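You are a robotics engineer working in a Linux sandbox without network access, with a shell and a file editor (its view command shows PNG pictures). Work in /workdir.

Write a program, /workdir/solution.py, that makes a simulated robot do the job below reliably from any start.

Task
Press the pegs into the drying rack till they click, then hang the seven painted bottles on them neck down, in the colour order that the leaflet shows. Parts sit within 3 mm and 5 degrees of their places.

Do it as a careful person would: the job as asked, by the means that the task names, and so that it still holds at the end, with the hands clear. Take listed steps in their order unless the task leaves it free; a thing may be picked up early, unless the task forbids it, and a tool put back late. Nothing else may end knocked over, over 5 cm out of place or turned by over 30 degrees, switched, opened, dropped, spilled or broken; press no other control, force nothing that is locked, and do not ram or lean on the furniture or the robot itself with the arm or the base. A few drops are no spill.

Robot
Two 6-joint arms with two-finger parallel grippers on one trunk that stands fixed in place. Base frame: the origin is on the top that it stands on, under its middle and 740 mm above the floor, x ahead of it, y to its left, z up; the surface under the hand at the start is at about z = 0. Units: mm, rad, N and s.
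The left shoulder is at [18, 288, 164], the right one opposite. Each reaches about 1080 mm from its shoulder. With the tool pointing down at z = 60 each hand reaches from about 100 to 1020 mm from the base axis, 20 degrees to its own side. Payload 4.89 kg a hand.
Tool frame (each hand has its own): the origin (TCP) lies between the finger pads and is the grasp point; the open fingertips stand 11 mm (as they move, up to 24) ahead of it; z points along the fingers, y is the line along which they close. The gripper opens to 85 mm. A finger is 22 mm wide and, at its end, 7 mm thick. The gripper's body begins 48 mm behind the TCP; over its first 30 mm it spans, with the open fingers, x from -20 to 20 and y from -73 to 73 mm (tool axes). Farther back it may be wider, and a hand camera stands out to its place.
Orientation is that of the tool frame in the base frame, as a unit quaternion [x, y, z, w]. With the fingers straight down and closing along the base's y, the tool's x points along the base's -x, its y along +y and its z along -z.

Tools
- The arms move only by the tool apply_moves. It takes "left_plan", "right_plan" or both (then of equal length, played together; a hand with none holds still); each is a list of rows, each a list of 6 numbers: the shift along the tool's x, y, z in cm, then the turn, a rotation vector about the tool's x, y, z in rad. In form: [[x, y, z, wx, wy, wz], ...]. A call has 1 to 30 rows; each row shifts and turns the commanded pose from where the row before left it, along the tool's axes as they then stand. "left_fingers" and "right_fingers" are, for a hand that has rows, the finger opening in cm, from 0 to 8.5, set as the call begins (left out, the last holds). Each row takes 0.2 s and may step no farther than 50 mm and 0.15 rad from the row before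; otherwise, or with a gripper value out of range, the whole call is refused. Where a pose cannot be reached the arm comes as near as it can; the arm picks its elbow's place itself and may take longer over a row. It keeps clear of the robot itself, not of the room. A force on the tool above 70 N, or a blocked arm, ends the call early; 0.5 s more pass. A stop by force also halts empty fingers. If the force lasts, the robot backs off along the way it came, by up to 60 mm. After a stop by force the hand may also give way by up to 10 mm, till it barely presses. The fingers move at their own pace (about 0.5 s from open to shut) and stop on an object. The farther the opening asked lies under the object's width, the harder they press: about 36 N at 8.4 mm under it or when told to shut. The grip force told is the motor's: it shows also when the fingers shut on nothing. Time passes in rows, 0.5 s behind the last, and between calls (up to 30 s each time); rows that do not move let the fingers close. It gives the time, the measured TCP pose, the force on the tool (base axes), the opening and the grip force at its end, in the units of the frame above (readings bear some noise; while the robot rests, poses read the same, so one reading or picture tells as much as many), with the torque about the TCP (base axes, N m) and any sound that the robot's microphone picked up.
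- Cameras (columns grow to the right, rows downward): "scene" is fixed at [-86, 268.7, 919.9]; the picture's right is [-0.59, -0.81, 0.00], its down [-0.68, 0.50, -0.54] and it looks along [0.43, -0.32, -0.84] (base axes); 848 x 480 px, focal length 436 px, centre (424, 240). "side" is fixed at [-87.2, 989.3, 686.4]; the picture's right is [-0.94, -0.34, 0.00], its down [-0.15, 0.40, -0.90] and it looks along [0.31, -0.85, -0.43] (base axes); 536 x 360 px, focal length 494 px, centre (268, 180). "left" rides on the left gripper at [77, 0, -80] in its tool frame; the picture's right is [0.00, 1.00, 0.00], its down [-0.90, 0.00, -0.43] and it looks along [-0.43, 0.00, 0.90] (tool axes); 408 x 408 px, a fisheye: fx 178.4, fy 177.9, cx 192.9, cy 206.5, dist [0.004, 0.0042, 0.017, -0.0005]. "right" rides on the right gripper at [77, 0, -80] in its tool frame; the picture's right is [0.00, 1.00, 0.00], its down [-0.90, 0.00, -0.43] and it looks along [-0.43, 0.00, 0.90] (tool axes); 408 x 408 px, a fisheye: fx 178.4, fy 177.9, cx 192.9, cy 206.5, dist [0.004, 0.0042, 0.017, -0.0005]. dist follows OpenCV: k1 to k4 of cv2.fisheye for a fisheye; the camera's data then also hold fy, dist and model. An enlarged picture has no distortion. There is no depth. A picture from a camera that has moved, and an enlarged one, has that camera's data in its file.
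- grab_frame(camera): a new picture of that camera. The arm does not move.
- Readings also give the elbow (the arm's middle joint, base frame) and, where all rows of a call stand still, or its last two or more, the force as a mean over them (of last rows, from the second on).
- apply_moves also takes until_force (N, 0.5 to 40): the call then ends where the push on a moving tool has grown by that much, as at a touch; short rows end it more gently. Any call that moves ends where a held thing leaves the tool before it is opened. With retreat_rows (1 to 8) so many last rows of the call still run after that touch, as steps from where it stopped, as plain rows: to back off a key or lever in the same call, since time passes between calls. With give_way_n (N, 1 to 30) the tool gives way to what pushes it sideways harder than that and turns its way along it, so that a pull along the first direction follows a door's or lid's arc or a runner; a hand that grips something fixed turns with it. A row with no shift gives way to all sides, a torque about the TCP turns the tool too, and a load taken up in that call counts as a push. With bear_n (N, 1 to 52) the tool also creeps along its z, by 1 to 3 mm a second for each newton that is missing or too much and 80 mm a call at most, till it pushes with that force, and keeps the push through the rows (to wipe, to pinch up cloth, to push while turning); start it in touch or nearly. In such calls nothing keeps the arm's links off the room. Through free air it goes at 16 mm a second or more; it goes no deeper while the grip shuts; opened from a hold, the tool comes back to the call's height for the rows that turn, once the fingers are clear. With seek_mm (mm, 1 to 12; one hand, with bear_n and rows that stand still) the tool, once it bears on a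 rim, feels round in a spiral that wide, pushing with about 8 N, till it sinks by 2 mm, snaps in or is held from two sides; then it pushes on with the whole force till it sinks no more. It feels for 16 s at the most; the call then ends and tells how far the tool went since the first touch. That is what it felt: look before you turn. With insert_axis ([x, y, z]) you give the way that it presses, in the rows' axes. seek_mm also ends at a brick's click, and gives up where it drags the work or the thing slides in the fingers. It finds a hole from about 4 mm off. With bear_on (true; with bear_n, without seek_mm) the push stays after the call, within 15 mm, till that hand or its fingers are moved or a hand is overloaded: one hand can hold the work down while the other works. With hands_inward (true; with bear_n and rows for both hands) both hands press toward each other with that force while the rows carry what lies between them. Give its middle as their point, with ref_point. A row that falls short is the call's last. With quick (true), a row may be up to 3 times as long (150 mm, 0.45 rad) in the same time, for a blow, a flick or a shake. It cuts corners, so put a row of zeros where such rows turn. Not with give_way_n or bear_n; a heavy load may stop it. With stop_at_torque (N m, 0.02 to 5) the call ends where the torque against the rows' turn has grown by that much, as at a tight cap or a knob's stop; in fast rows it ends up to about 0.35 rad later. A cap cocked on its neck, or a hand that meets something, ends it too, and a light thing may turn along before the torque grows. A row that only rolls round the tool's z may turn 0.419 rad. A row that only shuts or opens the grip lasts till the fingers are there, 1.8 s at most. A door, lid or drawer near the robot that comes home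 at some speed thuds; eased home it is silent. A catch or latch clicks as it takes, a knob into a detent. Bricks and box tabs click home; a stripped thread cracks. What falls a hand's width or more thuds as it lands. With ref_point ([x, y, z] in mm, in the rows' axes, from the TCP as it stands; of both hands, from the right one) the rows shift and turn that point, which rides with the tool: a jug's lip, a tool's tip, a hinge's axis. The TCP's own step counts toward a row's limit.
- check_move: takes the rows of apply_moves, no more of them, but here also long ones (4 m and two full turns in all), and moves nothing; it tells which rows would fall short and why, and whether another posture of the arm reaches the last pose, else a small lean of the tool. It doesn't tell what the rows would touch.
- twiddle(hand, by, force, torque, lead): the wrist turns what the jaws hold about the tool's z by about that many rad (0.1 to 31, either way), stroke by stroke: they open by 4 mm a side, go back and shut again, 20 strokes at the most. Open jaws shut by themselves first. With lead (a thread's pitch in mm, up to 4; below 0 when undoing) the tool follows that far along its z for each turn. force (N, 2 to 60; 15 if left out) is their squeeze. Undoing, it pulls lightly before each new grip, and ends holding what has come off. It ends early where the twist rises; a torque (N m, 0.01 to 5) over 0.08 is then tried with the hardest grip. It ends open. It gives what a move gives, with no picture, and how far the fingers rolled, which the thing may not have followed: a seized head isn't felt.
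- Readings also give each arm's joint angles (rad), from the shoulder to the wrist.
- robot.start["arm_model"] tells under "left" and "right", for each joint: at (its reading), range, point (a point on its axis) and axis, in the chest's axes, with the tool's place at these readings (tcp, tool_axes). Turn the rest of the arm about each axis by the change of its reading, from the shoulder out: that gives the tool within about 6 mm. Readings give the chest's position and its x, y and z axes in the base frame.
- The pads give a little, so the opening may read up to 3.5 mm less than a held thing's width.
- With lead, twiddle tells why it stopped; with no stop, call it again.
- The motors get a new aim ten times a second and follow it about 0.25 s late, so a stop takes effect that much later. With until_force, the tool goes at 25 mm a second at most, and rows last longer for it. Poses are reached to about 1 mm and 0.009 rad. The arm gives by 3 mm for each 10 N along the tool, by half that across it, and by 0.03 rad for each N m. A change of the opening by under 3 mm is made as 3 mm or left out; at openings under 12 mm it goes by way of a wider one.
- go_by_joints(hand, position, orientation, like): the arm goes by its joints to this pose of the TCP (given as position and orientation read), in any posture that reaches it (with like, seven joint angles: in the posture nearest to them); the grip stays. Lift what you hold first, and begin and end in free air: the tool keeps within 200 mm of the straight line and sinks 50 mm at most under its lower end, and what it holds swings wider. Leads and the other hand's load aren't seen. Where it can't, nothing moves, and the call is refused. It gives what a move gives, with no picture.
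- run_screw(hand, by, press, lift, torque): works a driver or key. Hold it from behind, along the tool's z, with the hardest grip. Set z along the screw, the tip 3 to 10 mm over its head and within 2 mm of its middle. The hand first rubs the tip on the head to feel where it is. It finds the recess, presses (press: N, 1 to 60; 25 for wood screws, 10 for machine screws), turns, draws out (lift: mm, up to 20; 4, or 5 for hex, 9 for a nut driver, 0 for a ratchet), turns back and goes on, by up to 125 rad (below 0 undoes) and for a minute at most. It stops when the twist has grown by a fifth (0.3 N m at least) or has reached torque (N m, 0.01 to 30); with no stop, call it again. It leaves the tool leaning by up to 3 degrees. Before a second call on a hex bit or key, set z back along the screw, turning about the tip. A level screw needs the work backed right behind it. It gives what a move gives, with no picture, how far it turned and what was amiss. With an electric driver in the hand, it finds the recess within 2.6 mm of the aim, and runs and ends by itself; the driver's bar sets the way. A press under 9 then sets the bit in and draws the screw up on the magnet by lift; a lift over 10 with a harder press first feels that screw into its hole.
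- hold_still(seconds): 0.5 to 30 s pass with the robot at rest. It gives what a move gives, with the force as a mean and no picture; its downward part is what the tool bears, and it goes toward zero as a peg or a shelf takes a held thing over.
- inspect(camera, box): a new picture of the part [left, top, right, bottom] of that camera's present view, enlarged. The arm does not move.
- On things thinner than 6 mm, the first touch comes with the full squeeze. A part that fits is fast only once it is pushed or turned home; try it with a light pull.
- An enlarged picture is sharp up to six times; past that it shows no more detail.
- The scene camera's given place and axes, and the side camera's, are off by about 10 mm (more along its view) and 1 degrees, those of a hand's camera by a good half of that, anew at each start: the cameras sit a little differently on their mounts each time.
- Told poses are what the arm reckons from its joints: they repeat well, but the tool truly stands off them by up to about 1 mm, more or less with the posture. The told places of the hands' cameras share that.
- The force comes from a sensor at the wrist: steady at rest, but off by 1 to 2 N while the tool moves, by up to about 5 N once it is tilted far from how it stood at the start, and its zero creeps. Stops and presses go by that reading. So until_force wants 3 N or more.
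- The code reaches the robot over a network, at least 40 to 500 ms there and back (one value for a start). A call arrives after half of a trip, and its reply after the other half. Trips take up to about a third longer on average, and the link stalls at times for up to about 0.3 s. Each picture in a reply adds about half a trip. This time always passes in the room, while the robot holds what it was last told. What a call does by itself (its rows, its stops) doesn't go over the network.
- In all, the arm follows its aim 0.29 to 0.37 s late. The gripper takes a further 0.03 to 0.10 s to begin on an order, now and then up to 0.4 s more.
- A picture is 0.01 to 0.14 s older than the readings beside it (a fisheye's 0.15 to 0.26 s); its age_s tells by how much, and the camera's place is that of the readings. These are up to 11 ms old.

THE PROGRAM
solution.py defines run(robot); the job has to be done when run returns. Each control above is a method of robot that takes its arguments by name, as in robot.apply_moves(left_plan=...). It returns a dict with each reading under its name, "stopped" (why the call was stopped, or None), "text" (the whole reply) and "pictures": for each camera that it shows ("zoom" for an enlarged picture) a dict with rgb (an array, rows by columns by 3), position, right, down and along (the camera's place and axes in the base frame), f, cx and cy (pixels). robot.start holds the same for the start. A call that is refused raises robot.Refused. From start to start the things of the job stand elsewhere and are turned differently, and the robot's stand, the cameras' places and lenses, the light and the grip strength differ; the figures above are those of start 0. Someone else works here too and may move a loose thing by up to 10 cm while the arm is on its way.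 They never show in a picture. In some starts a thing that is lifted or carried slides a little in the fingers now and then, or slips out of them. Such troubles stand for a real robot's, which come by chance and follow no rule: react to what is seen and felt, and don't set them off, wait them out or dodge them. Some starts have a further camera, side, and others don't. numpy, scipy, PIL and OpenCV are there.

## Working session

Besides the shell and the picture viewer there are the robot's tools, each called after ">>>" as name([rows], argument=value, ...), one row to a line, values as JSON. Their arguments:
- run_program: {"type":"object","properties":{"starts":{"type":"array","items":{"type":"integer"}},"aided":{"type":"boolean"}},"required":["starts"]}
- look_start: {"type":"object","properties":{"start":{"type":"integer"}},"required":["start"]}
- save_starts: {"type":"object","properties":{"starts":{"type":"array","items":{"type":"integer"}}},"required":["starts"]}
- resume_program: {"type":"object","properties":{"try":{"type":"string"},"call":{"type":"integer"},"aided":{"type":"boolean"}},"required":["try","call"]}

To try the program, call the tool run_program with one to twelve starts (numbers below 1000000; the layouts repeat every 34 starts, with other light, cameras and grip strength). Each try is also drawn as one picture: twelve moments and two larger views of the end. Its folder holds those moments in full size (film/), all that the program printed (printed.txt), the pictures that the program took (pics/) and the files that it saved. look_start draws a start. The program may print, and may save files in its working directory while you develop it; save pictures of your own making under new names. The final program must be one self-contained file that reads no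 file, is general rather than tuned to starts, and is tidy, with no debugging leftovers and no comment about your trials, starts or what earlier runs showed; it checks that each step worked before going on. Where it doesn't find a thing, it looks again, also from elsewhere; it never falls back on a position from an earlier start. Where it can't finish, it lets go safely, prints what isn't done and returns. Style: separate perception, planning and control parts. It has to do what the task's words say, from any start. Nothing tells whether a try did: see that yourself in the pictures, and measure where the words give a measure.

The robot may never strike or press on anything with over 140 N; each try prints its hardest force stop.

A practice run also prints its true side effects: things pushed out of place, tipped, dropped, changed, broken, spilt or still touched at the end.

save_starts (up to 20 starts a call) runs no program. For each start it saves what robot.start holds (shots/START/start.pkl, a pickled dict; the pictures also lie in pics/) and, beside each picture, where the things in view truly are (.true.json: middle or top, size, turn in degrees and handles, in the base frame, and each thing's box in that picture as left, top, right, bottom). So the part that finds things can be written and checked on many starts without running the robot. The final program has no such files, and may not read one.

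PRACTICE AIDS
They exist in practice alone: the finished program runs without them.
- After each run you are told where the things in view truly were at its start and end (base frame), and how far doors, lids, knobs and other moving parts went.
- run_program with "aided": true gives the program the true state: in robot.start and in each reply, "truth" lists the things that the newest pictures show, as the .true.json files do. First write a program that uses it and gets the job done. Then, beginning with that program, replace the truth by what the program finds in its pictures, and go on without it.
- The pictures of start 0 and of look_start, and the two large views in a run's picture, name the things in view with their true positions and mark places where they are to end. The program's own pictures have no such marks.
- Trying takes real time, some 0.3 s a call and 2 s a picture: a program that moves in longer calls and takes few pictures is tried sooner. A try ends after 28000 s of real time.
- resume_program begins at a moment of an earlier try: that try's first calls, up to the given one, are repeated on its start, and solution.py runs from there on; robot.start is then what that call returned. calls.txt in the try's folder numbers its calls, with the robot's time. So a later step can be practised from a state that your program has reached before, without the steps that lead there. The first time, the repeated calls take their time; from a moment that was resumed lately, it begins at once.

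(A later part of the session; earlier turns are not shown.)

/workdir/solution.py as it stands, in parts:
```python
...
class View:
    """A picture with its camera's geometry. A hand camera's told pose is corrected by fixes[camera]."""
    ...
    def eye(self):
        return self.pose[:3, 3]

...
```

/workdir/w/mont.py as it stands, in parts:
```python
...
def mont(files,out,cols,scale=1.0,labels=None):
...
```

>>> run_program(starts=[0,3,14,21,30,31], aided=true)

```text
start 0: the program ran to its end; ended at 137 s after 86 calls; force stops 0; side effects: none; picture: runs/007_start0/film.png
truly, at the start (base frame, mm): mini bottle middle [267.0, -40.0, 59.0], turned 2.0 degrees; mini bottle middle [228.0, -249.0, 59.0], turned -19.0 degrees; mini bottle middle [179.0, 8.0, 59.0], turned -117.0 degrees; mini bottle middle [225.0, -116.0, 59.0], turned 178.0 degrees; cordial bottle middle [484.0, -380.0, 24.0], turned -180.0 degrees; cordial bottle middle [351.0, 5.0, 74.0], turned 22.0 degrees; cordial bottle middle [354.0, -167.0, 74.0], turned -78.0 degrees; short peg middle [410.0, 1.0, 80.0], turned -90.0 degrees; short peg middle [410.0, -83.0, 80.0], turned -90.0 degrees; short peg middle [410.0, -125.0, 80.0], turned -90.0 degrees; short peg middle [410.0, -251.0, 80.0], turned -90.0 degrees; long peg middle [410.0, -41.0, 95.0], turned -90.0 degrees; long peg middle [410.0, -167.0, 95.0], turned -90.0 degrees; long peg middle [410.0, -209.0, 95.0], turned -90.0 degrees; drying rack leaflet middle [568.0, 133.0, 133.0], turned -89.0 degrees; fingertip dauber middle [382.0, 375.0, 50.0], turned -90.0 degrees
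truly, at the end (base frame, mm): mini bottle middle [267.0, -40.0, 59.0], turned 2.0 degrees; mini bottle middle [228.0, -249.0, 59.0], turned -19.0 degrees; mini bottle middle [179.0, 8.0, 59.0], turned -117.0 degrees; mini bottle middle [225.0, -116.0, 59.0], turned 178.0 degrees; cordial bottle middle [484.0, -380.0, 24.0], turned -180.0 degrees; cordial bottle middle [351.0, 5.0, 74.0], turned 22.0 degrees; cordial bottle middle [354.0, -167.0, 74.0], turned -78.0 degrees; short peg middle [410.0, 1.0, 80.0], turned -90.0 degrees; short peg middle [410.0, -83.0, 80.0], turned -90.0 degrees; short peg middle [410.0, -125.0, 80.0], turned -90.0 degrees; short peg middle [410.0, -251.0, 80.0], turned -90.0 degrees; long peg middle [410.0, -41.0, 95.0], turned -90.0 degrees; long peg middle [410.0, -167.0, 95.0], turned -90.0 degrees; long peg middle [410.0, -209.0, 95.0], turned -90.0 degrees; bottle board middle [300.0, -125.0, 22.0], turned -90.0 degrees; drying rack leaflet middle [568.0, 133.0, 133.0], turned -89.0 degrees
unfolded 3.3 [-0.141  0.059  1.426  1.485  1.571 -0.141]
wide left 6.0 [430. 251. 459.] 178
zoom left 6.0 [430. 251. 459.] 350
wide left 8.7 [330.  50. 480.] 178
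zoom left 8.7 [330.  50. 481.] 493
wide right 12.1 [ 330. -434.  535.] 178
zoom right 12.1 [ 330. -434.  535.] 420
wide right 14.7 [ 330. -300.  480.] 178
zoom right 14.7 [ 330. -300.  480.] 338
rack [230. 215.  28.]
cal left 17.2 [334. 110. 379.] 602
wide2 left 17.2 [334. 110. 379.] 178
cal left 21.1 [230. -30. 318.] 660
wide2 left 21.1 [230. -30. 318.] 178
cal left 26.9 [127. 111. 379.] 584
wide2 left 26.9 [127. 111. 379.] 178
cal left 31.0 [233.  67. 378.] 611
wide2 left 31.0 [233.  67. 378.] 178
cal left 38.3 [-14. 215. 319.] 571
wide2 left 38.3 [-14. 215. 319.] 178
cal left 47.2 [ 99.  81. 250.] 462
wide2 left 47.2 [ 99.  81. 250.] 178
cal right 50.9 [334. 111. 377.] 611
wide2 right 50.9 [334. 110. 377.] 178
cal right 59.6 [126. 110. 379.] 626
wide2 right 59.6 [126. 110. 379.] 178
cal right 64.5 [228. 328. 295.] 442
wide2 right 64.5 [228. 328. 295.] 178
cal right 78.2 [230. 216. 318.] 473
wide2 right 78.2 [230. 216. 318.] 178
cal right 81.9 [473. 217. 319.] 621
wide2 right 81.9 [473. 217. 319.] 178
cal right 91.9 [124. 321. 377.] 585
wide2 right 91.9 [124. 321. 377.] 178
leaflet right 96.3 [253.  76. 364.] 387
wide2 right 96.3 [253.  76. 364.] 178
pegs left 104.2 [ 262. -276.  340.] 387
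wide2 left 104.2 [ 262. -276.  340.] 178
pegs right 112.1 [259.  24. 338.] 426
wide2 right 112.1 [259.  24. 338.] 178
bottle right 117.4 [156.  70. 314.] 638
bottle right 120.6 [  88. -109.  382.] 841
bottle right 123.2 [ 67.   8. 421.] 840
bottle right 125.7 [ 84.  24. 383.] 841
bottle right 130.1 [ 344. -240.  347.] 840
bottle right 133.4 [351. -83. 359.] 644
bottle right 136.9 [ 266. -167.  360.] 644

start 3: the program ran to its end; ended at 139 s after 84 calls; force stops 0; side effects: none; picture: runs/007_start3/film.png
truly, at the start (base frame, mm): mini bottle middle [212.0, 156.0, 59.0], turned -122.0 degrees; mini bottle middle [234.0, -75.0, 59.0], turned -159.0 degrees; mini bottle middle [214.0, 91.0, 59.0], turned 173.0 degrees; mini bottle middle [382.0, 224.0, 59.0], turned 85.0 degrees; cordial bottle middle [328.0, 74.0, 74.0], turned -179.0 degrees; cordial bottle middle [283.0, 189.0, 74.0], turned -85.0 degrees; cordial bottle middle [350.0, -136.0, 65.0], turned 115.0 degrees; short peg middle [460.0, 201.0, 80.0], turned -90.0 degrees; short peg middle [460.0, 117.0, 80.0], turned -90.0 degrees; short peg middle [460.0, 75.0, 80.0], turned -90.0 degrees; short peg middle [460.0, -51.0, 80.0], turned -90.0 degrees; long peg middle [460.0, 159.0, 95.0], turned -90.0 degrees; long peg middle [460.0, 33.0, 95.0], turned -90.0 degrees; long peg middle [460.0, -9.0, 95.0], turned -90.0 degrees; fingertip dauber middle [432.0, 575.0, 50.0], turned -90.0 degrees; drying rack leaflet middle [612.0, 344.0, 133.0], turned -89.0 degrees
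truly, at the end (base frame, mm): mini bottle middle [212.0, 156.0, 59.0], turned -122.0 degrees; mini bottle middle [234.0, -75.0, 59.0], turned -159.0 degrees; mini bottle middle [214.0, 91.0, 59.0], turned 173.0 degrees; mini bottle middle [382.0, 224.0, 59.0], turned 85.0 degrees; cordial bottle middle [328.0, 74.0, 74.0], turned -179.0 degrees; cordial bottle middle [283.0, 189.0, 74.0], turned -85.0 degrees; cordial bottle middle [350.0, -136.0, 65.0], turned 115.0 degrees; short peg middle [460.0, 201.0, 80.0], turned -90.0 degrees; short peg middle [460.0, 117.0, 80.0], turned -90.0 degrees; short peg middle [460.0, 75.0, 80.0], turned -90.0 degrees; short peg middle [460.0, -51.0, 80.0], turned -90.0 degrees; long peg middle [460.0, 159.0, 95.0], turned -90.0 degrees; long peg middle [460.0, 33.0, 95.0], turned -90.0 degrees; long peg middle [460.0, -9.0, 95.0], turned -90.0 degrees; bottle board middle [350.0, 75.0, 22.0], turned -90.0 degrees
unfolded 4.2 [0.333 0.387 1.019 1.407 1.571 0.333]
wide left 7.2 [330. 350. 480.] 178
zoom left 7.2 [330. 350. 480.] 336
wide left 10.6 [330. 192. 458.] 178
zoom left 10.6 [330. 192. 458.] 458
wide right 15.5 [ 536. -394.  478.] 178
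zoom right 15.5 [ 536. -394.  478.] 554
wide right 18.8 [ 472. -301.  459.] 178
zoom right 18.8 [ 472. -301.  459.] 349
rack [280. 415.  28.]
cal left 22.1 [384. 311. 377.] 602
wide2 left 22.1 [384. 310. 377.] 178
cal left 26.6 [280. 171. 319.] 668
wide2 left 26.6 [280. 171. 319.] 178
cal left 32.9 [175. 310. 377.] 578
wide2 left 32.9 [175. 310. 377.] 178
cal left 37.8 [279. 267. 378.] 612
wide2 left 37.8 [279. 267. 378.] 178
cal left 41.7 [426. 414. 378.] 642
wide2 left 41.7 [426. 414. 378.] 178
cal left 45.8 [280. 415. 407.] 609
wide2 left 45.8 [280. 415. 407.] 178
cal right 54.4 [453. 240. 318.] 649
wide2 right 54.4 [453. 240. 318.] 178
cal right 59.3 [280. 170. 319.] 663
wide2 right 59.3 [280. 170. 319.] 178
cal right 65.5 [176. 310. 379.] 635
wide2 right 65.5 [176. 310. 379.] 178
cal right 73.6 [282. 414. 318.] 435
wide2 right 73.6 [282. 414. 318.] 178
cal right 86.7 [106. 240. 318.] 632
wide2 right 86.7 [106. 240. 318.] 178
cal right 97.9 [134. 414. 378.] 608
wide2 right 97.9 [134. 414. 378.] 178
leaflet right 101.8 [304. 274. 364.] 390
wide2 right 101.8 [304. 274. 364.] 178
pegs left 113.6 [ 278. -106.  391.] 554
wide2 left 113.6 [ 278. -106.  392.] 178
pegs left 118.7 [310. 224. 338.] 418
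wide2 left 118.7 [310. 224. 338.] 178
bottle left 122.0 [212. 244. 345.] 638
bottle left 124.8 [234. 122. 382.] 841
bottle left 127.3 [214. 178. 345.] 645
bottle left 130.1 [294. 223. 345.] 638
bottle left 133.1 [266. 136. 360.] 645
bottle left 136.1 [221. 127. 360.] 644
bottle left 139.0 [210.   4. 388.] 828

start 14: the program ran to its end; ended at 165 s after 91 calls; force stops 0; side effects: none; picture: runs/007_start14/film.png
truly, at the start (base frame, mm): mini bottle middle [316.0, -636.0, 59.0], turned 125.0 degrees; mini bottle middle [226.0, -628.0, 59.0], turned 2.0 degrees; mini bottle middle [239.0, -407.0, 59.0], turned -135.0 degrees; mini bottle middle [389.0, -453.0, 59.0], turned -102.0 degrees; cordial bottle middle [360.0, -750.0, 65.0], turned 149.0 degrees; cordial bottle middle [314.0, -397.0, 74.0], turned -90.0 degrees; cordial bottle middle [391.0, -638.0, 74.0], turned -74.0 degrees; short peg middle [460.0, -399.0, 80.0], turned -90.0 degrees; short peg middle [460.0, -483.0, 80.0], turned -90.0 degrees; short peg middle [460.0, -525.0, 80.0], turned -90.0 degrees; short peg middle [460.0, -651.0, 80.0], turned -90.0 degrees; long peg middle [460.0, -441.0, 95.0], turned -90.0 degrees; long peg middle [460.0, -567.0, 95.0], turned -90.0 degrees; long peg middle [460.0, -609.0, 95.0], turned -90.0 degrees; drying rack leaflet middle [615.0, -240.0, 133.0], turned -93.0 degrees; fingertip dauber middle [432.0, -25.0, 50.0], turned -90.0 degrees
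truly, at the end (base frame, mm): mini bottle middle [316.0, -636.0, 59.0], turned 125.0 degrees; mini bottle middle [226.0, -628.0, 59.0], turned 2.0 degrees; mini bottle middle [239.0, -407.0, 59.0], turned -135.0 degrees; mini bottle middle [389.0, -453.0, 59.0], turned -102.0 degrees; cordial bottle middle [360.0, -750.0, 65.0], turned 149.0 degrees; cordial bottle middle [314.0, -397.0, 74.0], turned -90.0 degrees; cordial bottle middle [391.0, -638.0, 74.0], turned -74.0 degrees; short peg middle [460.0, -399.0, 80.0], turned -90.0 degrees; short peg middle [460.0, -483.0, 80.0], turned -90.0 degrees; short peg middle [460.0, -525.0, 80.0], turned -90.0 degrees; short peg middle [460.0, -651.0, 80.0], turned -90.0 degrees; long peg middle [460.0, -441.0, 95.0], turned -90.0 degrees; long peg middle [460.0, -567.0, 95.0], turned -90.0 degrees; long peg middle [460.0, -609.0, 95.0], turned -90.0 degrees; bottle board middle [350.0, -525.0, 22.0], turned -90.0 degrees; drying rack middle [280.0, -185.0, 14.0], turned -90.0 degrees
unfolded 14.9 [ 0.047 -0.298  1.197  0.895  1.569 -0.007]
wide left 18.2 [446. 234. 536.] 178
zoom left 18.2 [446. 234. 536.] 416
wide left 21.7 [330.  50. 560.] 178
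zoom left 21.7 [330.  50. 560.] 580
wide right 26.8 [ 328. -435.  535.] 178
zoom right 26.8 [ 328. -435.  535.] 561
wide right 31.1 [ 328. -300.  560.] 178
zoom right 31.1 [ 328. -300.  560.] 406
rack [ 280. -185.   28.]
cal left 34.9 [385. -80. 379.] 608
wide2 left 34.9 [385. -80. 379.] 178
cal left 42.7 [ 281. -299.  295.] 442
wide2 left 42.7 [ 281. -299.  296.] 178
cal left 57.6 [ 133. -183.  378.] 558
wide2 left 57.6 [ 133. -183.  378.] 178
cal left 65.4 [ 282. -184.  409.] 579
wide2 left 65.4 [ 282. -184.  409.] 178
cal left 72.5 [ 177. -290.  379.] 640
wide2 left 72.5 [ 177. -290.  379.] 178
cal left 85.1 [  36. -184.  319.] 566
wide2 left 85.1 [  36. -184.  319.] 178
cal right 92.1 [ 427. -185.  378.] 640
wide2 right 92.1 [ 427. -185.  378.] 178
cal right 100.1 [175. -81. 376.] 622
wide2 right 100.1 [175. -81. 377.] 178
cal right 105.2 [280.  58. 317.] 660
wide2 right 105.2 [280.  58. 317.] 178
cal right 109.4 [452. -12. 318.] 680
wide2 right 109.4 [452. -12. 318.] 178
cal right 114.5 [384. -81. 377.] 652
wide2 right 114.5 [384. -81. 377.] 178
cal right 119.7 [ 384. -289.  378.] 606
wide2 right 119.7 [ 384. -289.  378.] 178
leaflet right 124.0 [ 303. -325.  364.] 390
wide2 right 124.0 [ 303. -325.  364.] 178
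pegs right 128.7 [ 368. -434.  391.] 367
wide2 right 128.7 [ 368. -434.  391.] 178
pegs right 133.0 [ 310. -375.  339.] 417
wide2 right 133.0 [ 310. -375.  339.] 178
bottle right 137.5 [ 315. -438.  382.] 841
bottle right 140.2 [ 225. -429.  383.] 841
bottle right 144.2 [ 176. -343.  345.] 645
bottle right 147.2 [ 248. -312.  382.] 839
bottle left 157.6 [ 361. -553.  389.] 828
bottle left 160.9 [ 252. -460.  360.] 644
bottle left 164.2 [ 251. -499.  398.] 840

start 21: the program crashed; ended at 18 s after 9 calls; force stops 0; side effects: none; picture: runs/007_start21/film.png
truly, at the start (base frame, mm): mini bottle middle [226.0, -600.0, 59.0], turned 87.0 degrees; mini bottle middle [147.0, -675.0, 20.0], turned 92.0 degrees; mini bottle middle [304.0, -580.0, 59.0], turned -89.0 degrees; mini bottle middle [224.0, -459.0, 59.0], turned -172.0 degrees; cordial bottle middle [430.0, -782.0, 24.0], turned 177.0 degrees; cordial bottle middle [365.0, -473.0, 74.0], turned -79.0 degrees; cordial bottle middle [489.0, -785.0, 24.0], turned 4.0 degrees; short peg middle [460.0, -399.0, 80.0], turned -90.0 degrees; short peg middle [460.0, -483.0, 80.0], turned -90.0 degrees; short peg middle [460.0, -525.0, 80.0], turned -90.0 degrees; short peg middle [460.0, -651.0, 80.0], turned -90.0 degrees; long peg middle [460.0, -441.0, 95.0], turned -90.0 degrees; long peg middle [460.0, -567.0, 95.0], turned -90.0 degrees; long peg middle [460.0, -609.0, 95.0], turned -90.0 degrees; fingertip dauber middle [432.0, -25.0, 50.0], turned -90.0 degrees; pink bottle middle [430.0, 200.0, 40.0], turned 0.0 degrees
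truly, at the end (base frame, mm): mini bottle middle [226.0, -600.0, 59.0], turned 87.0 degrees; mini bottle middle [147.0, -675.0, 20.0], turned 92.0 degrees; mini bottle middle [304.0, -580.0, 59.0], turned -89.0 degrees; mini bottle middle [224.0, -459.0, 59.0], turned -172.0 degrees; cordial bottle middle [430.0, -782.0, 24.0], turned 177.0 degrees; cordial bottle middle [365.0, -473.0, 74.0], turned -79.0 degrees; cordial bottle middle [489.0, -785.0, 24.0], turned 4.0 degrees; short peg middle [460.0, -399.0, 80.0], turned -90.0 degrees; short peg middle [460.0, -483.0, 80.0], turned -90.0 degrees; short peg middle [460.0, -525.0, 80.0], turned -90.0 degrees; short peg middle [460.0, -651.0, 80.0], turned -90.0 degrees; long peg middle [460.0, -441.0, 95.0], turned -90.0 degrees; long peg middle [460.0, -567.0, 95.0], turned -90.0 degrees; long peg middle [460.0, -609.0, 95.0], turned -90.0 degrees; pink bottle middle [430.0, 200.0, 40.0], turned 0.0 degrees; fingertip dauber middle [432.0, -25.0, 50.0], turned -90.0 degrees
unfolded 3.3 [-1.241 -0.002  1.487  1.485  1.571 -1.244]
wide left 7.2 [330. 208. 458.] 178
zoom left 7.2 [330. 208. 458.] 351
wide left 12.4 [329.  50. 479.] 178
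zoom left 12.4 [329.  50. 479.] 487
Traceback (most recent call last):
  File "solution.py", line 815, in run
    mv.look_from([h],T,(480,560),(0,0.3,0.55),lambda p,l:3000*-l[:,2])
    ~~~~~~~~~~~~^^^^^^^^^^^^^^^^^^^^^^^^^^^^^^^^^^^^^^^^^^^^^^^^^^^^^^
  File "solution.py", line 798, in look_from
    raise Trouble("no camera gets a sight of the place")
<run_path>.Trouble: no camera gets a sight of the place

start 30: the program ran to its end; ended at 156 s after 83 calls; force stops 0; side effects: none; picture: runs/007_start30/film.png
truly, at the start (base frame, mm): mini bottle middle [200.0, -416.0, 59.0], turned -90.0 degrees; mini bottle middle [237.0, -525.0, 59.0], turned -161.0 degrees; mini bottle middle [170.0, -267.0, 59.0], turned -89.0 degrees; mini bottle middle [200.0, -334.0, 59.0], turned -90.0 degrees; cordial bottle middle [358.0, -498.0, 74.0], turned -42.0 degrees; cordial bottle middle [273.0, -244.0, 74.0], turned 51.0 degrees; cordial bottle middle [485.0, -467.0, 65.0], turned 38.0 degrees; short peg middle [410.0, -249.0, 80.0], turned -90.0 degrees; short peg middle [410.0, -333.0, 80.0], turned -90.0 degrees; short peg middle [410.0, -375.0, 80.0], turned -90.0 degrees; short peg middle [410.0, -501.0, 80.0], turned -90.0 degrees; long peg middle [410.0, -291.0, 95.0], turned -90.0 degrees; long peg middle [410.0, -417.0, 95.0], turned -90.0 degrees; long peg middle [410.0, -459.0, 95.0], turned -90.0 degrees; drying rack leaflet middle [580.0, -148.0, 133.0], turned -91.0 degrees; fingertip dauber middle [382.0, 125.0, 50.0], turned -90.0 degrees
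truly, at the end (base frame, mm): mini bottle middle [200.0, -416.0, 59.0], turned -90.0 degrees; mini bottle middle [237.0, -525.0, 59.0], turned -161.0 degrees; mini bottle middle [170.0, -267.0, 59.0], turned -89.0 degrees; mini bottle middle [200.0, -334.0, 59.0], turned -90.0 degrees; cordial bottle middle [358.0, -498.0, 74.0], turned -42.0 degrees; cordial bottle middle [273.0, -244.0, 74.0], turned 51.0 degrees; cordial bottle middle [485.0, -467.0, 65.0], turned 38.0 degrees; short peg middle [410.0, -249.0, 80.0], turned -90.0 degrees; short peg middle [410.0, -333.0, 80.0], turned -90.0 degrees; short peg middle [410.0, -375.0, 80.0], turned -90.0 degrees; short peg middle [410.0, -501.0, 80.0], turned -90.0 degrees; long peg middle [410.0, -291.0, 95.0], turned -90.0 degrees; long peg middle [410.0, -417.0, 95.0], turned -90.0 degrees; long peg middle [410.0, -459.0, 95.0], turned -90.0 degrees; drying rack leaflet middle [580.0, -148.0, 133.0], turned -91.0 degrees; bottle board middle [300.0, -375.0, 22.0], turned -90.0 degrees
unfolded 13.0 [ 0.049 -0.298  1.197  0.897  1.569 -0.003]
wide left 16.0 [329. 184. 534.] 178
zoom left 16.0 [329. 184. 534.] 418
wide left 19.9 [330.  50. 480.] 178
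zoom left 19.9 [330.  50. 480.] 493
wide right 26.0 [ 331. -436.  535.] 178
zoom right 26.0 [ 331. -436.  535.] 561
wide right 30.6 [ 331. -302.  560.] 178
zoom right 30.6 [ 331. -302.  560.] 410
rack [230. -35.  28.]
cal left 34.5 [333.  69. 377.] 653
wide2 left 34.5 [333.  69. 377.] 178
cal left 40.0 [ 333. -138.  378.] 598
wide2 left 40.0 [ 333. -138.  378.] 178
cal left 49.6 [ 81. -36. 378.] 553
wide2 left 49.6 [ 81. -36. 378.] 178
cal left 58.4 [  56. -207.  318.] 667
wide2 left 58.4 [  56. -207.  318.] 178
cal left 68.9 [472. -36. 319.] 641
wide2 left 68.9 [472. -36. 319.] 178
cal left 73.4 [ 401. -208.  319.] 612
wide2 left 73.4 [ 401. -208.  319.] 178
cal right 82.4 [338.  68. 377.] 613
wide2 right 82.4 [338.  68. 377.] 178
cal right 88.9 [ 82. -36. 376.] 605
wide2 right 88.9 [ 82. -36. 376.] 178
cal right 94.1 [ 58. 139. 316.] 642
wide2 right 94.1 [ 58. 139. 316.] 178
cal right 98.6 [232. 210. 316.] 675
wide2 right 98.6 [232. 210. 316.] 178
cal right 104.8 [ 335. -139.  377.] 602
wide2 right 104.8 [ 335. -139.  377.] 178
cal right 110.5 [ 404. -211.  317.] 656
wide2 right 110.5 [ 404. -210.  317.] 178
leaflet right 115.9 [ 253. -175.  362.] 384
wide2 right 115.9 [ 253. -175.  362.] 178
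pegs right 120.8 [ 198. -377.  337.] 363
wide2 right 120.8 [ 198. -377.  337.] 178
pegs right 129.7 [ 262. -224.  338.] 380
wide2 right 129.7 [ 262. -224.  338.] 178
bottle right 133.5 [ 202. -259.  314.] 644
bottle right 137.7 [ 237. -327.  382.] 840
bottle right 141.0 [ 234. -204.  344.] 637
bottle right 144.3 [ 263. -271.  345.] 638
bottle right 147.8 [ 358. -299.  396.] 841
bottle right 151.2 [ 336. -181.  359.] 645
bottle right 154.9 [ 487. -269.  388.] 841

start 31: the program ran to its end; ended at 140 s after 88 calls; force stops 0; side effects: none; picture: runs/007_start31/film.png
truly, at the start (base frame, mm): mini bottle middle [218.0, -453.0, 59.0], turned 6.0 degrees; mini bottle middle [284.0, -570.0, 59.0], turned -146.0 degrees; mini bottle middle [250.0, -302.0, 59.0], turned -90.0 degrees; mini bottle middle [254.0, -359.0, 59.0], turned 77.0 degrees; cordial bottle middle [402.0, -450.0, 74.0], turned 43.0 degrees; cordial bottle middle [354.0, -362.0, 74.0], turned 56.0 degrees; cordial bottle middle [369.0, -640.0, 65.0], turned 74.0 degrees; short peg middle [460.0, -299.0, 80.0], turned -90.0 degrees; short peg middle [460.0, -383.0, 80.0], turned -90.0 degrees; short peg middle [460.0, -425.0, 80.0], turned -90.0 degrees; short peg middle [460.0, -551.0, 80.0], turned -90.0 degrees; long peg middle [460.0, -341.0, 95.0], turned -90.0 degrees; long peg middle [460.0, -467.0, 95.0], turned -90.0 degrees; long peg middle [460.0, -509.0, 95.0], turned -90.0 degrees; fingertip dauber middle [432.0, 75.0, 50.0], turned -90.0 degrees; drying rack middle [280.0, -85.0, 14.0], turned -90.0 degrees
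truly, at the end (base frame, mm): mini bottle middle [218.0, -453.0, 59.0], turned 6.0 degrees; mini bottle middle [284.0, -570.0, 59.0], turned -146.0 degrees; mini bottle middle [250.0, -302.0, 59.0], turned -90.0 degrees; mini bottle middle [254.0, -359.0, 59.0], turned 77.0 degrees; cordial bottle middle [402.0, -450.0, 74.0], turned 43.0 degrees; cordial bottle middle [354.0, -362.0, 74.0], turned 56.0 degrees; cordial bottle middle [369.0, -640.0, 65.0], turned 74.0 degrees; short peg middle [460.0, -299.0, 80.0], turned -90.0 degrees; short peg middle [460.0, -383.0, 80.0], turned -90.0 degrees; short peg middle [460.0, -425.0, 80.0], turned -90.0 degrees; short peg middle [460.0, -551.0, 80.0], turned -90.0 degrees; long peg middle [460.0, -341.0, 95.0], turned -90.0 degrees; long peg middle [460.0, -467.0, 95.0], turned -90.0 degrees; long peg middle [460.0, -509.0, 95.0], turned -90.0 degrees; bottle board middle [350.0, -425.0, 22.0], turned -90.0 degrees
unfolded 12.5 [ 0.047 -0.3    1.201  0.897  1.569 -0.002]
wide left 15.8 [332. 184. 535.] 178
zoom left 15.8 [332. 184. 535.] 423
wide left 18.5 [330.  50. 480.] 178
zoom left 18.5 [330.  50. 480.] 336
wide right 23.6 [ 333. -434.  536.] 178
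zoom right 23.6 [ 333. -434.  536.] 560
wide right 27.1 [ 332. -299.  561.] 178
zoom right 27.1 [ 332. -299.  561.] 410
rack [280. -85.  28.]
cal left 29.9 [385.  19. 378.] 604
wide2 left 29.9 [385.  19. 378.] 178
cal left 38.1 [ 279. -198.  296.] 442
wide2 left 38.1 [ 279. -198.  296.] 178
cal left 44.7 [132. -85. 378.] 550
wide2 left 44.7 [132. -85. 378.] 178
cal left 50.4 [281. -87. 318.] 456
wide2 left 50.4 [281. -87. 318.] 178
cal left 57.1 [ 107. -259.  317.] 625
wide2 left 57.1 [ 107. -259.  318.] 178
cal left 64.5 [ 37. -85. 319.] 539
wide2 left 64.5 [ 37. -85. 319.] 178
cal right 70.8 [430. -84. 379.] 626
wide2 right 70.8 [430. -84. 379.] 178
cal right 79.2 [177.  20. 378.] 573
wide2 right 79.2 [177.  20. 378.] 178
cal right 83.2 [281. 161. 319.] 675
wide2 right 83.2 [281. 161. 319.] 178
cal right 91.0 [282.  62. 378.] 619
wide2 right 91.0 [282.  62. 378.] 178
cal right 96.3 [455.  89. 318.] 612
wide2 right 96.3 [455.  89. 318.] 178
cal right 103.9 [ 38. -84. 319.] 574
wide2 right 103.9 [ 38. -84. 319.] 178
leaflet right 107.8 [ 306. -225.  365.] 387
wide2 right 107.8 [ 306. -225.  365.] 178
pegs left 117.1 [ 247. -425.  337.] 413
wide2 left 117.1 [ 247. -425.  337.] 178
pegs left 121.6 [ 311. -275.  339.] 419
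wide2 left 121.6 [ 311. -275.  339.] 178
bottle left 124.2 [ 220. -297.  314.] 645
bottle left 127.4 [ 285. -373.  383.] 841
bottle left 130.0 [ 314. -240.  345.] 640
bottle left 132.4 [ 318. -298.  345.] 646
bottle left 134.9 [ 403. -340.  437.] 841
bottle left 136.9 [ 418. -302.  361.] 646
bottle left 139.7 [ 369. -444.  389.] 839
```

```bash
cd /workdir; ls -la --time-style=full-iso runs/007_start*/log.pkl; cat > w/data.py <<'E'
import pickle,numpy as np
def load(M,path,fixes=None):
    d=pickle.load(open(path,'rb')); fixes={h:np.eye(4) for h in M.HANDS} if fixes is None else fixes; out=[]
    for l in d['log']:
        p=dict(rgb=l['rgb'],right=l['told'][:3,0],down=l['told'][:3,1],along=l['told'][:3,2],position=l['told'][:3,3],f=l['focal'][0],fy=l['focal'][1],cx=l['centre'][0],cy=l['centre'][1])
        if l['dist'] is not None: p.update(model='fisheye',dist=l['dist'])
        v=M.View(p,l['camera'],fixes,l['balls'].astype(float)); v.tag=l['tag']; v.extra=l.get('extra'); v.tcp=l.get('tcp'); out.append(v)
    return out,d,fixes
E
python3 - <<'E'
import sys; sys.path[:0]=['/workdir','/workdir/w']
import solution as M
from data import *; from mont import *
V,d,_=load(M,'runs/007_start30/log.pkl')
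V=[v for v in V if v.tag!='wide2']; V=V[:9]+V[-11:]
mont([v.rgb[...,::-1] for v in V],'w/a.png',5,0.9,[v.tag for v in V])
E
```

```text
-rw-r--r-- 1 agent agent 22650659 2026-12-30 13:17:15.431038661 +0000 runs/007_start0/log.pkl
-rw-r--r-- 1 agent agent 22650659 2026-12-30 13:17:33.263039313 +0000 runs/007_start14/log.pkl
-rw-r--r-- 1 agent agent  2015483 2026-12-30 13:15:07.439033983 +0000 runs/007_start21/log.pkl
-rw-r--r-- 1 agent agent 22650659 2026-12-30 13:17:27.191039091 +0000 runs/007_start3/log.pkl
-rw-r--r-- 1 agent agent 22650659 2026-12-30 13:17:25.987039047 +0000 runs/007_start30/log.pkl
-rw-r--r-- 1 agent agent 22650651 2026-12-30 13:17:11.207038507 +0000 runs/007_start31/log.pkl
```

View /workdir/w/a.png

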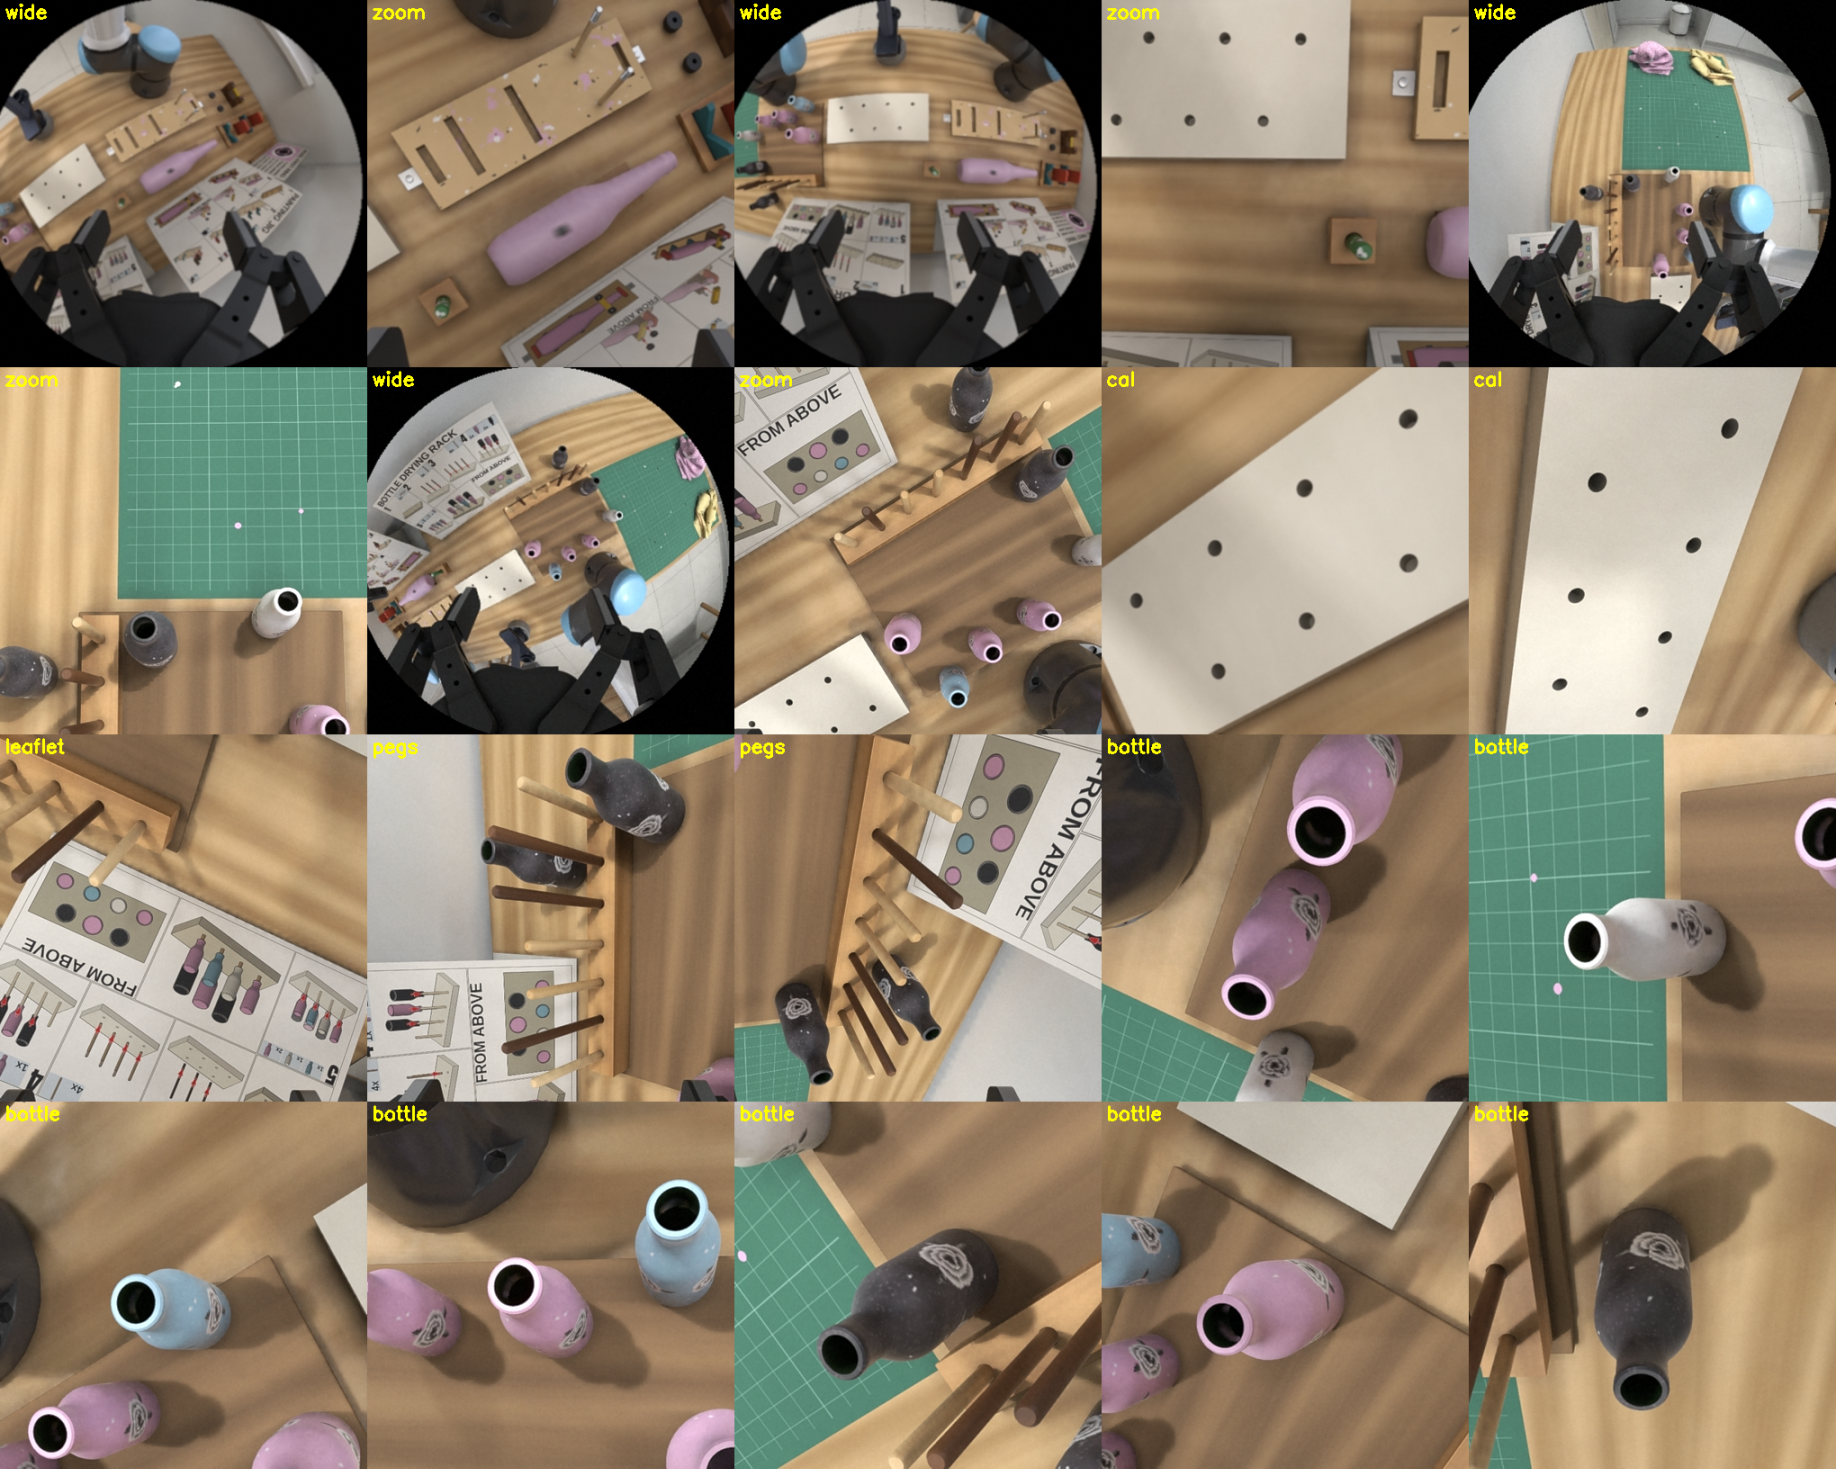

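```bash
cd /workdir; ls -la . src w runs; wc -l src/* w/*.py
```

```text
.:
total 72
drwxr-xr-x  8 agent agent  4096 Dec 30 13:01 .
drwxr-xr-x 22 root  root   4096 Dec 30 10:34 ..
drwxr-xr-x  2 agent agent  4096 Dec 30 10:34 pics
drwxr-xr-x 12 agent agent  4096 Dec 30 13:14 runs
drwxr-xr-x 36 agent agent  4096 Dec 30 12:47 shots
-rw-r--r--  1 agent agent 39327 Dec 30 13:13 solution.py
drwxr-xr-x  2 agent agent  4096 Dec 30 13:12 src
drwxr-xr-x  3 agent agent  4096 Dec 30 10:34 start0
drwxr-xr-x  2 agent agent  4096 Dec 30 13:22 w

runs:
total 48
drwxr-xr-x 12 agent agent 4096 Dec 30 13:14 .
drwxr-xr-x  8 agent agent 4096 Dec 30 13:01 ..
drwxr-xr-x  3 agent agent 4096 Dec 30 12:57 003_start12
drwxr-xr-x  4 agent agent 4096 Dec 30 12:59 004_start12
drwxr-xr-x  4 agent agent 4096 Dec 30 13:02 005_start12
drwxr-xr-x  4 agent agent 4096 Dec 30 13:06 006_start12
drwxr-xr-x  4 agent agent 4096 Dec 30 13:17 007_start0
drwxr-xr-x  4 agent agent 4096 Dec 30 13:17 007_start14
drwxr-xr-x  4 agent agent 4096 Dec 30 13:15 007_start21
drwxr-xr-x  4 agent agent 4096 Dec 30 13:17 007_start3
drwxr-xr-x  4 agent agent 4096 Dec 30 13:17 007_start30
drwxr-xr-x  4 agent agent 4096 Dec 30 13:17 007_start31

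src:
total 52
drwxr-xr-x 2 agent agent  4096 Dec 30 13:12 .
drwxr-xr-x 8 agent agent  4096 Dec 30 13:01 ..
-rw-r--r-- 1 agent agent  2274 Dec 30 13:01 a_head.py
-rw-r--r-- 1 agent agent  2567 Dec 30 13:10 b_parts.py
-rw-r--r-- 1 agent agent  3770 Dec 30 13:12 c1_view.py
-rw-r--r-- 1 agent agent 15424 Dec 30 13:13 d_plan.py
-rw-r--r-- 1 agent agent  7089 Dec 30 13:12 e_control.py
-rw-r--r-- 1 agent agent  5327 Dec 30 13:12 f_mover.py

w:
total 18776
drwxr-xr-x 2 agent agent    4096 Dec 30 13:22 .
drwxr-xr-x 8 agent agent    4096 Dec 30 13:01 ..
-rw-r--r-- 1 agent agent 3732467 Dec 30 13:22 a.png
-rw-r--r-- 1 agent agent 1475563 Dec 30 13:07 b.png
-rw-r--r-- 1 agent agent    2217 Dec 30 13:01 basic.py
-rw-r--r-- 1 agent agent    2597 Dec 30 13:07 cal0.py
-rw-r--r-- 1 agent agent    1273 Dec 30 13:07 cal1.py
-rw-r--r-- 1 agent agent     757 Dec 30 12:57 cam.py
-rw-r--r-- 1 agent agent    2876 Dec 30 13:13 collect.py
-rw-r--r-- 1 agent agent     611 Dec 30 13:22 data.py
-rw-r--r-- 1 agent agent    1938 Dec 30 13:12 fake.py
-rw-r--r-- 1 agent agent    2898 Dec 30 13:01 kin.py
-rw-r--r-- 1 agent agent    7389 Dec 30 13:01 lib0.py
-rw-r--r-- 1 agent agent   18314 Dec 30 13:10 lib1.py
-rw-r--r-- 1 agent agent 3920269 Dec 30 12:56 m0.png
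-rw-r--r-- 1 agent agent 4881652 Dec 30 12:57 m1.png
-rw-r--r-- 1 agent agent 5122845 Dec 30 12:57 m2.png
-rw-r--r-- 1 agent agent     624 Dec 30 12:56 mont.py
-rw-r--r-- 1 agent agent     444 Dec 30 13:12 t1.py
-rw-r--r-- 1 agent agent     688 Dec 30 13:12 truth.py
   81 src/a_head.py
   77 src/b_parts.py
   76 src/c1_view.py
  307 src/d_plan.py
  147 src/e_control.py
  110 src/f_mover.py
   40 w/basic.py
   43 w/cal0.py
   21 w/cal1.py
   15 w/cam.py
   45 w/collect.py
    8 w/data.py
   31 w/fake.py
   51 w/kin.py
  172 w/lib0.py
  423 w/lib1.py
   12 w/mont.py
   10 w/t1.py
   16 w/truth.py
 1685 total
```

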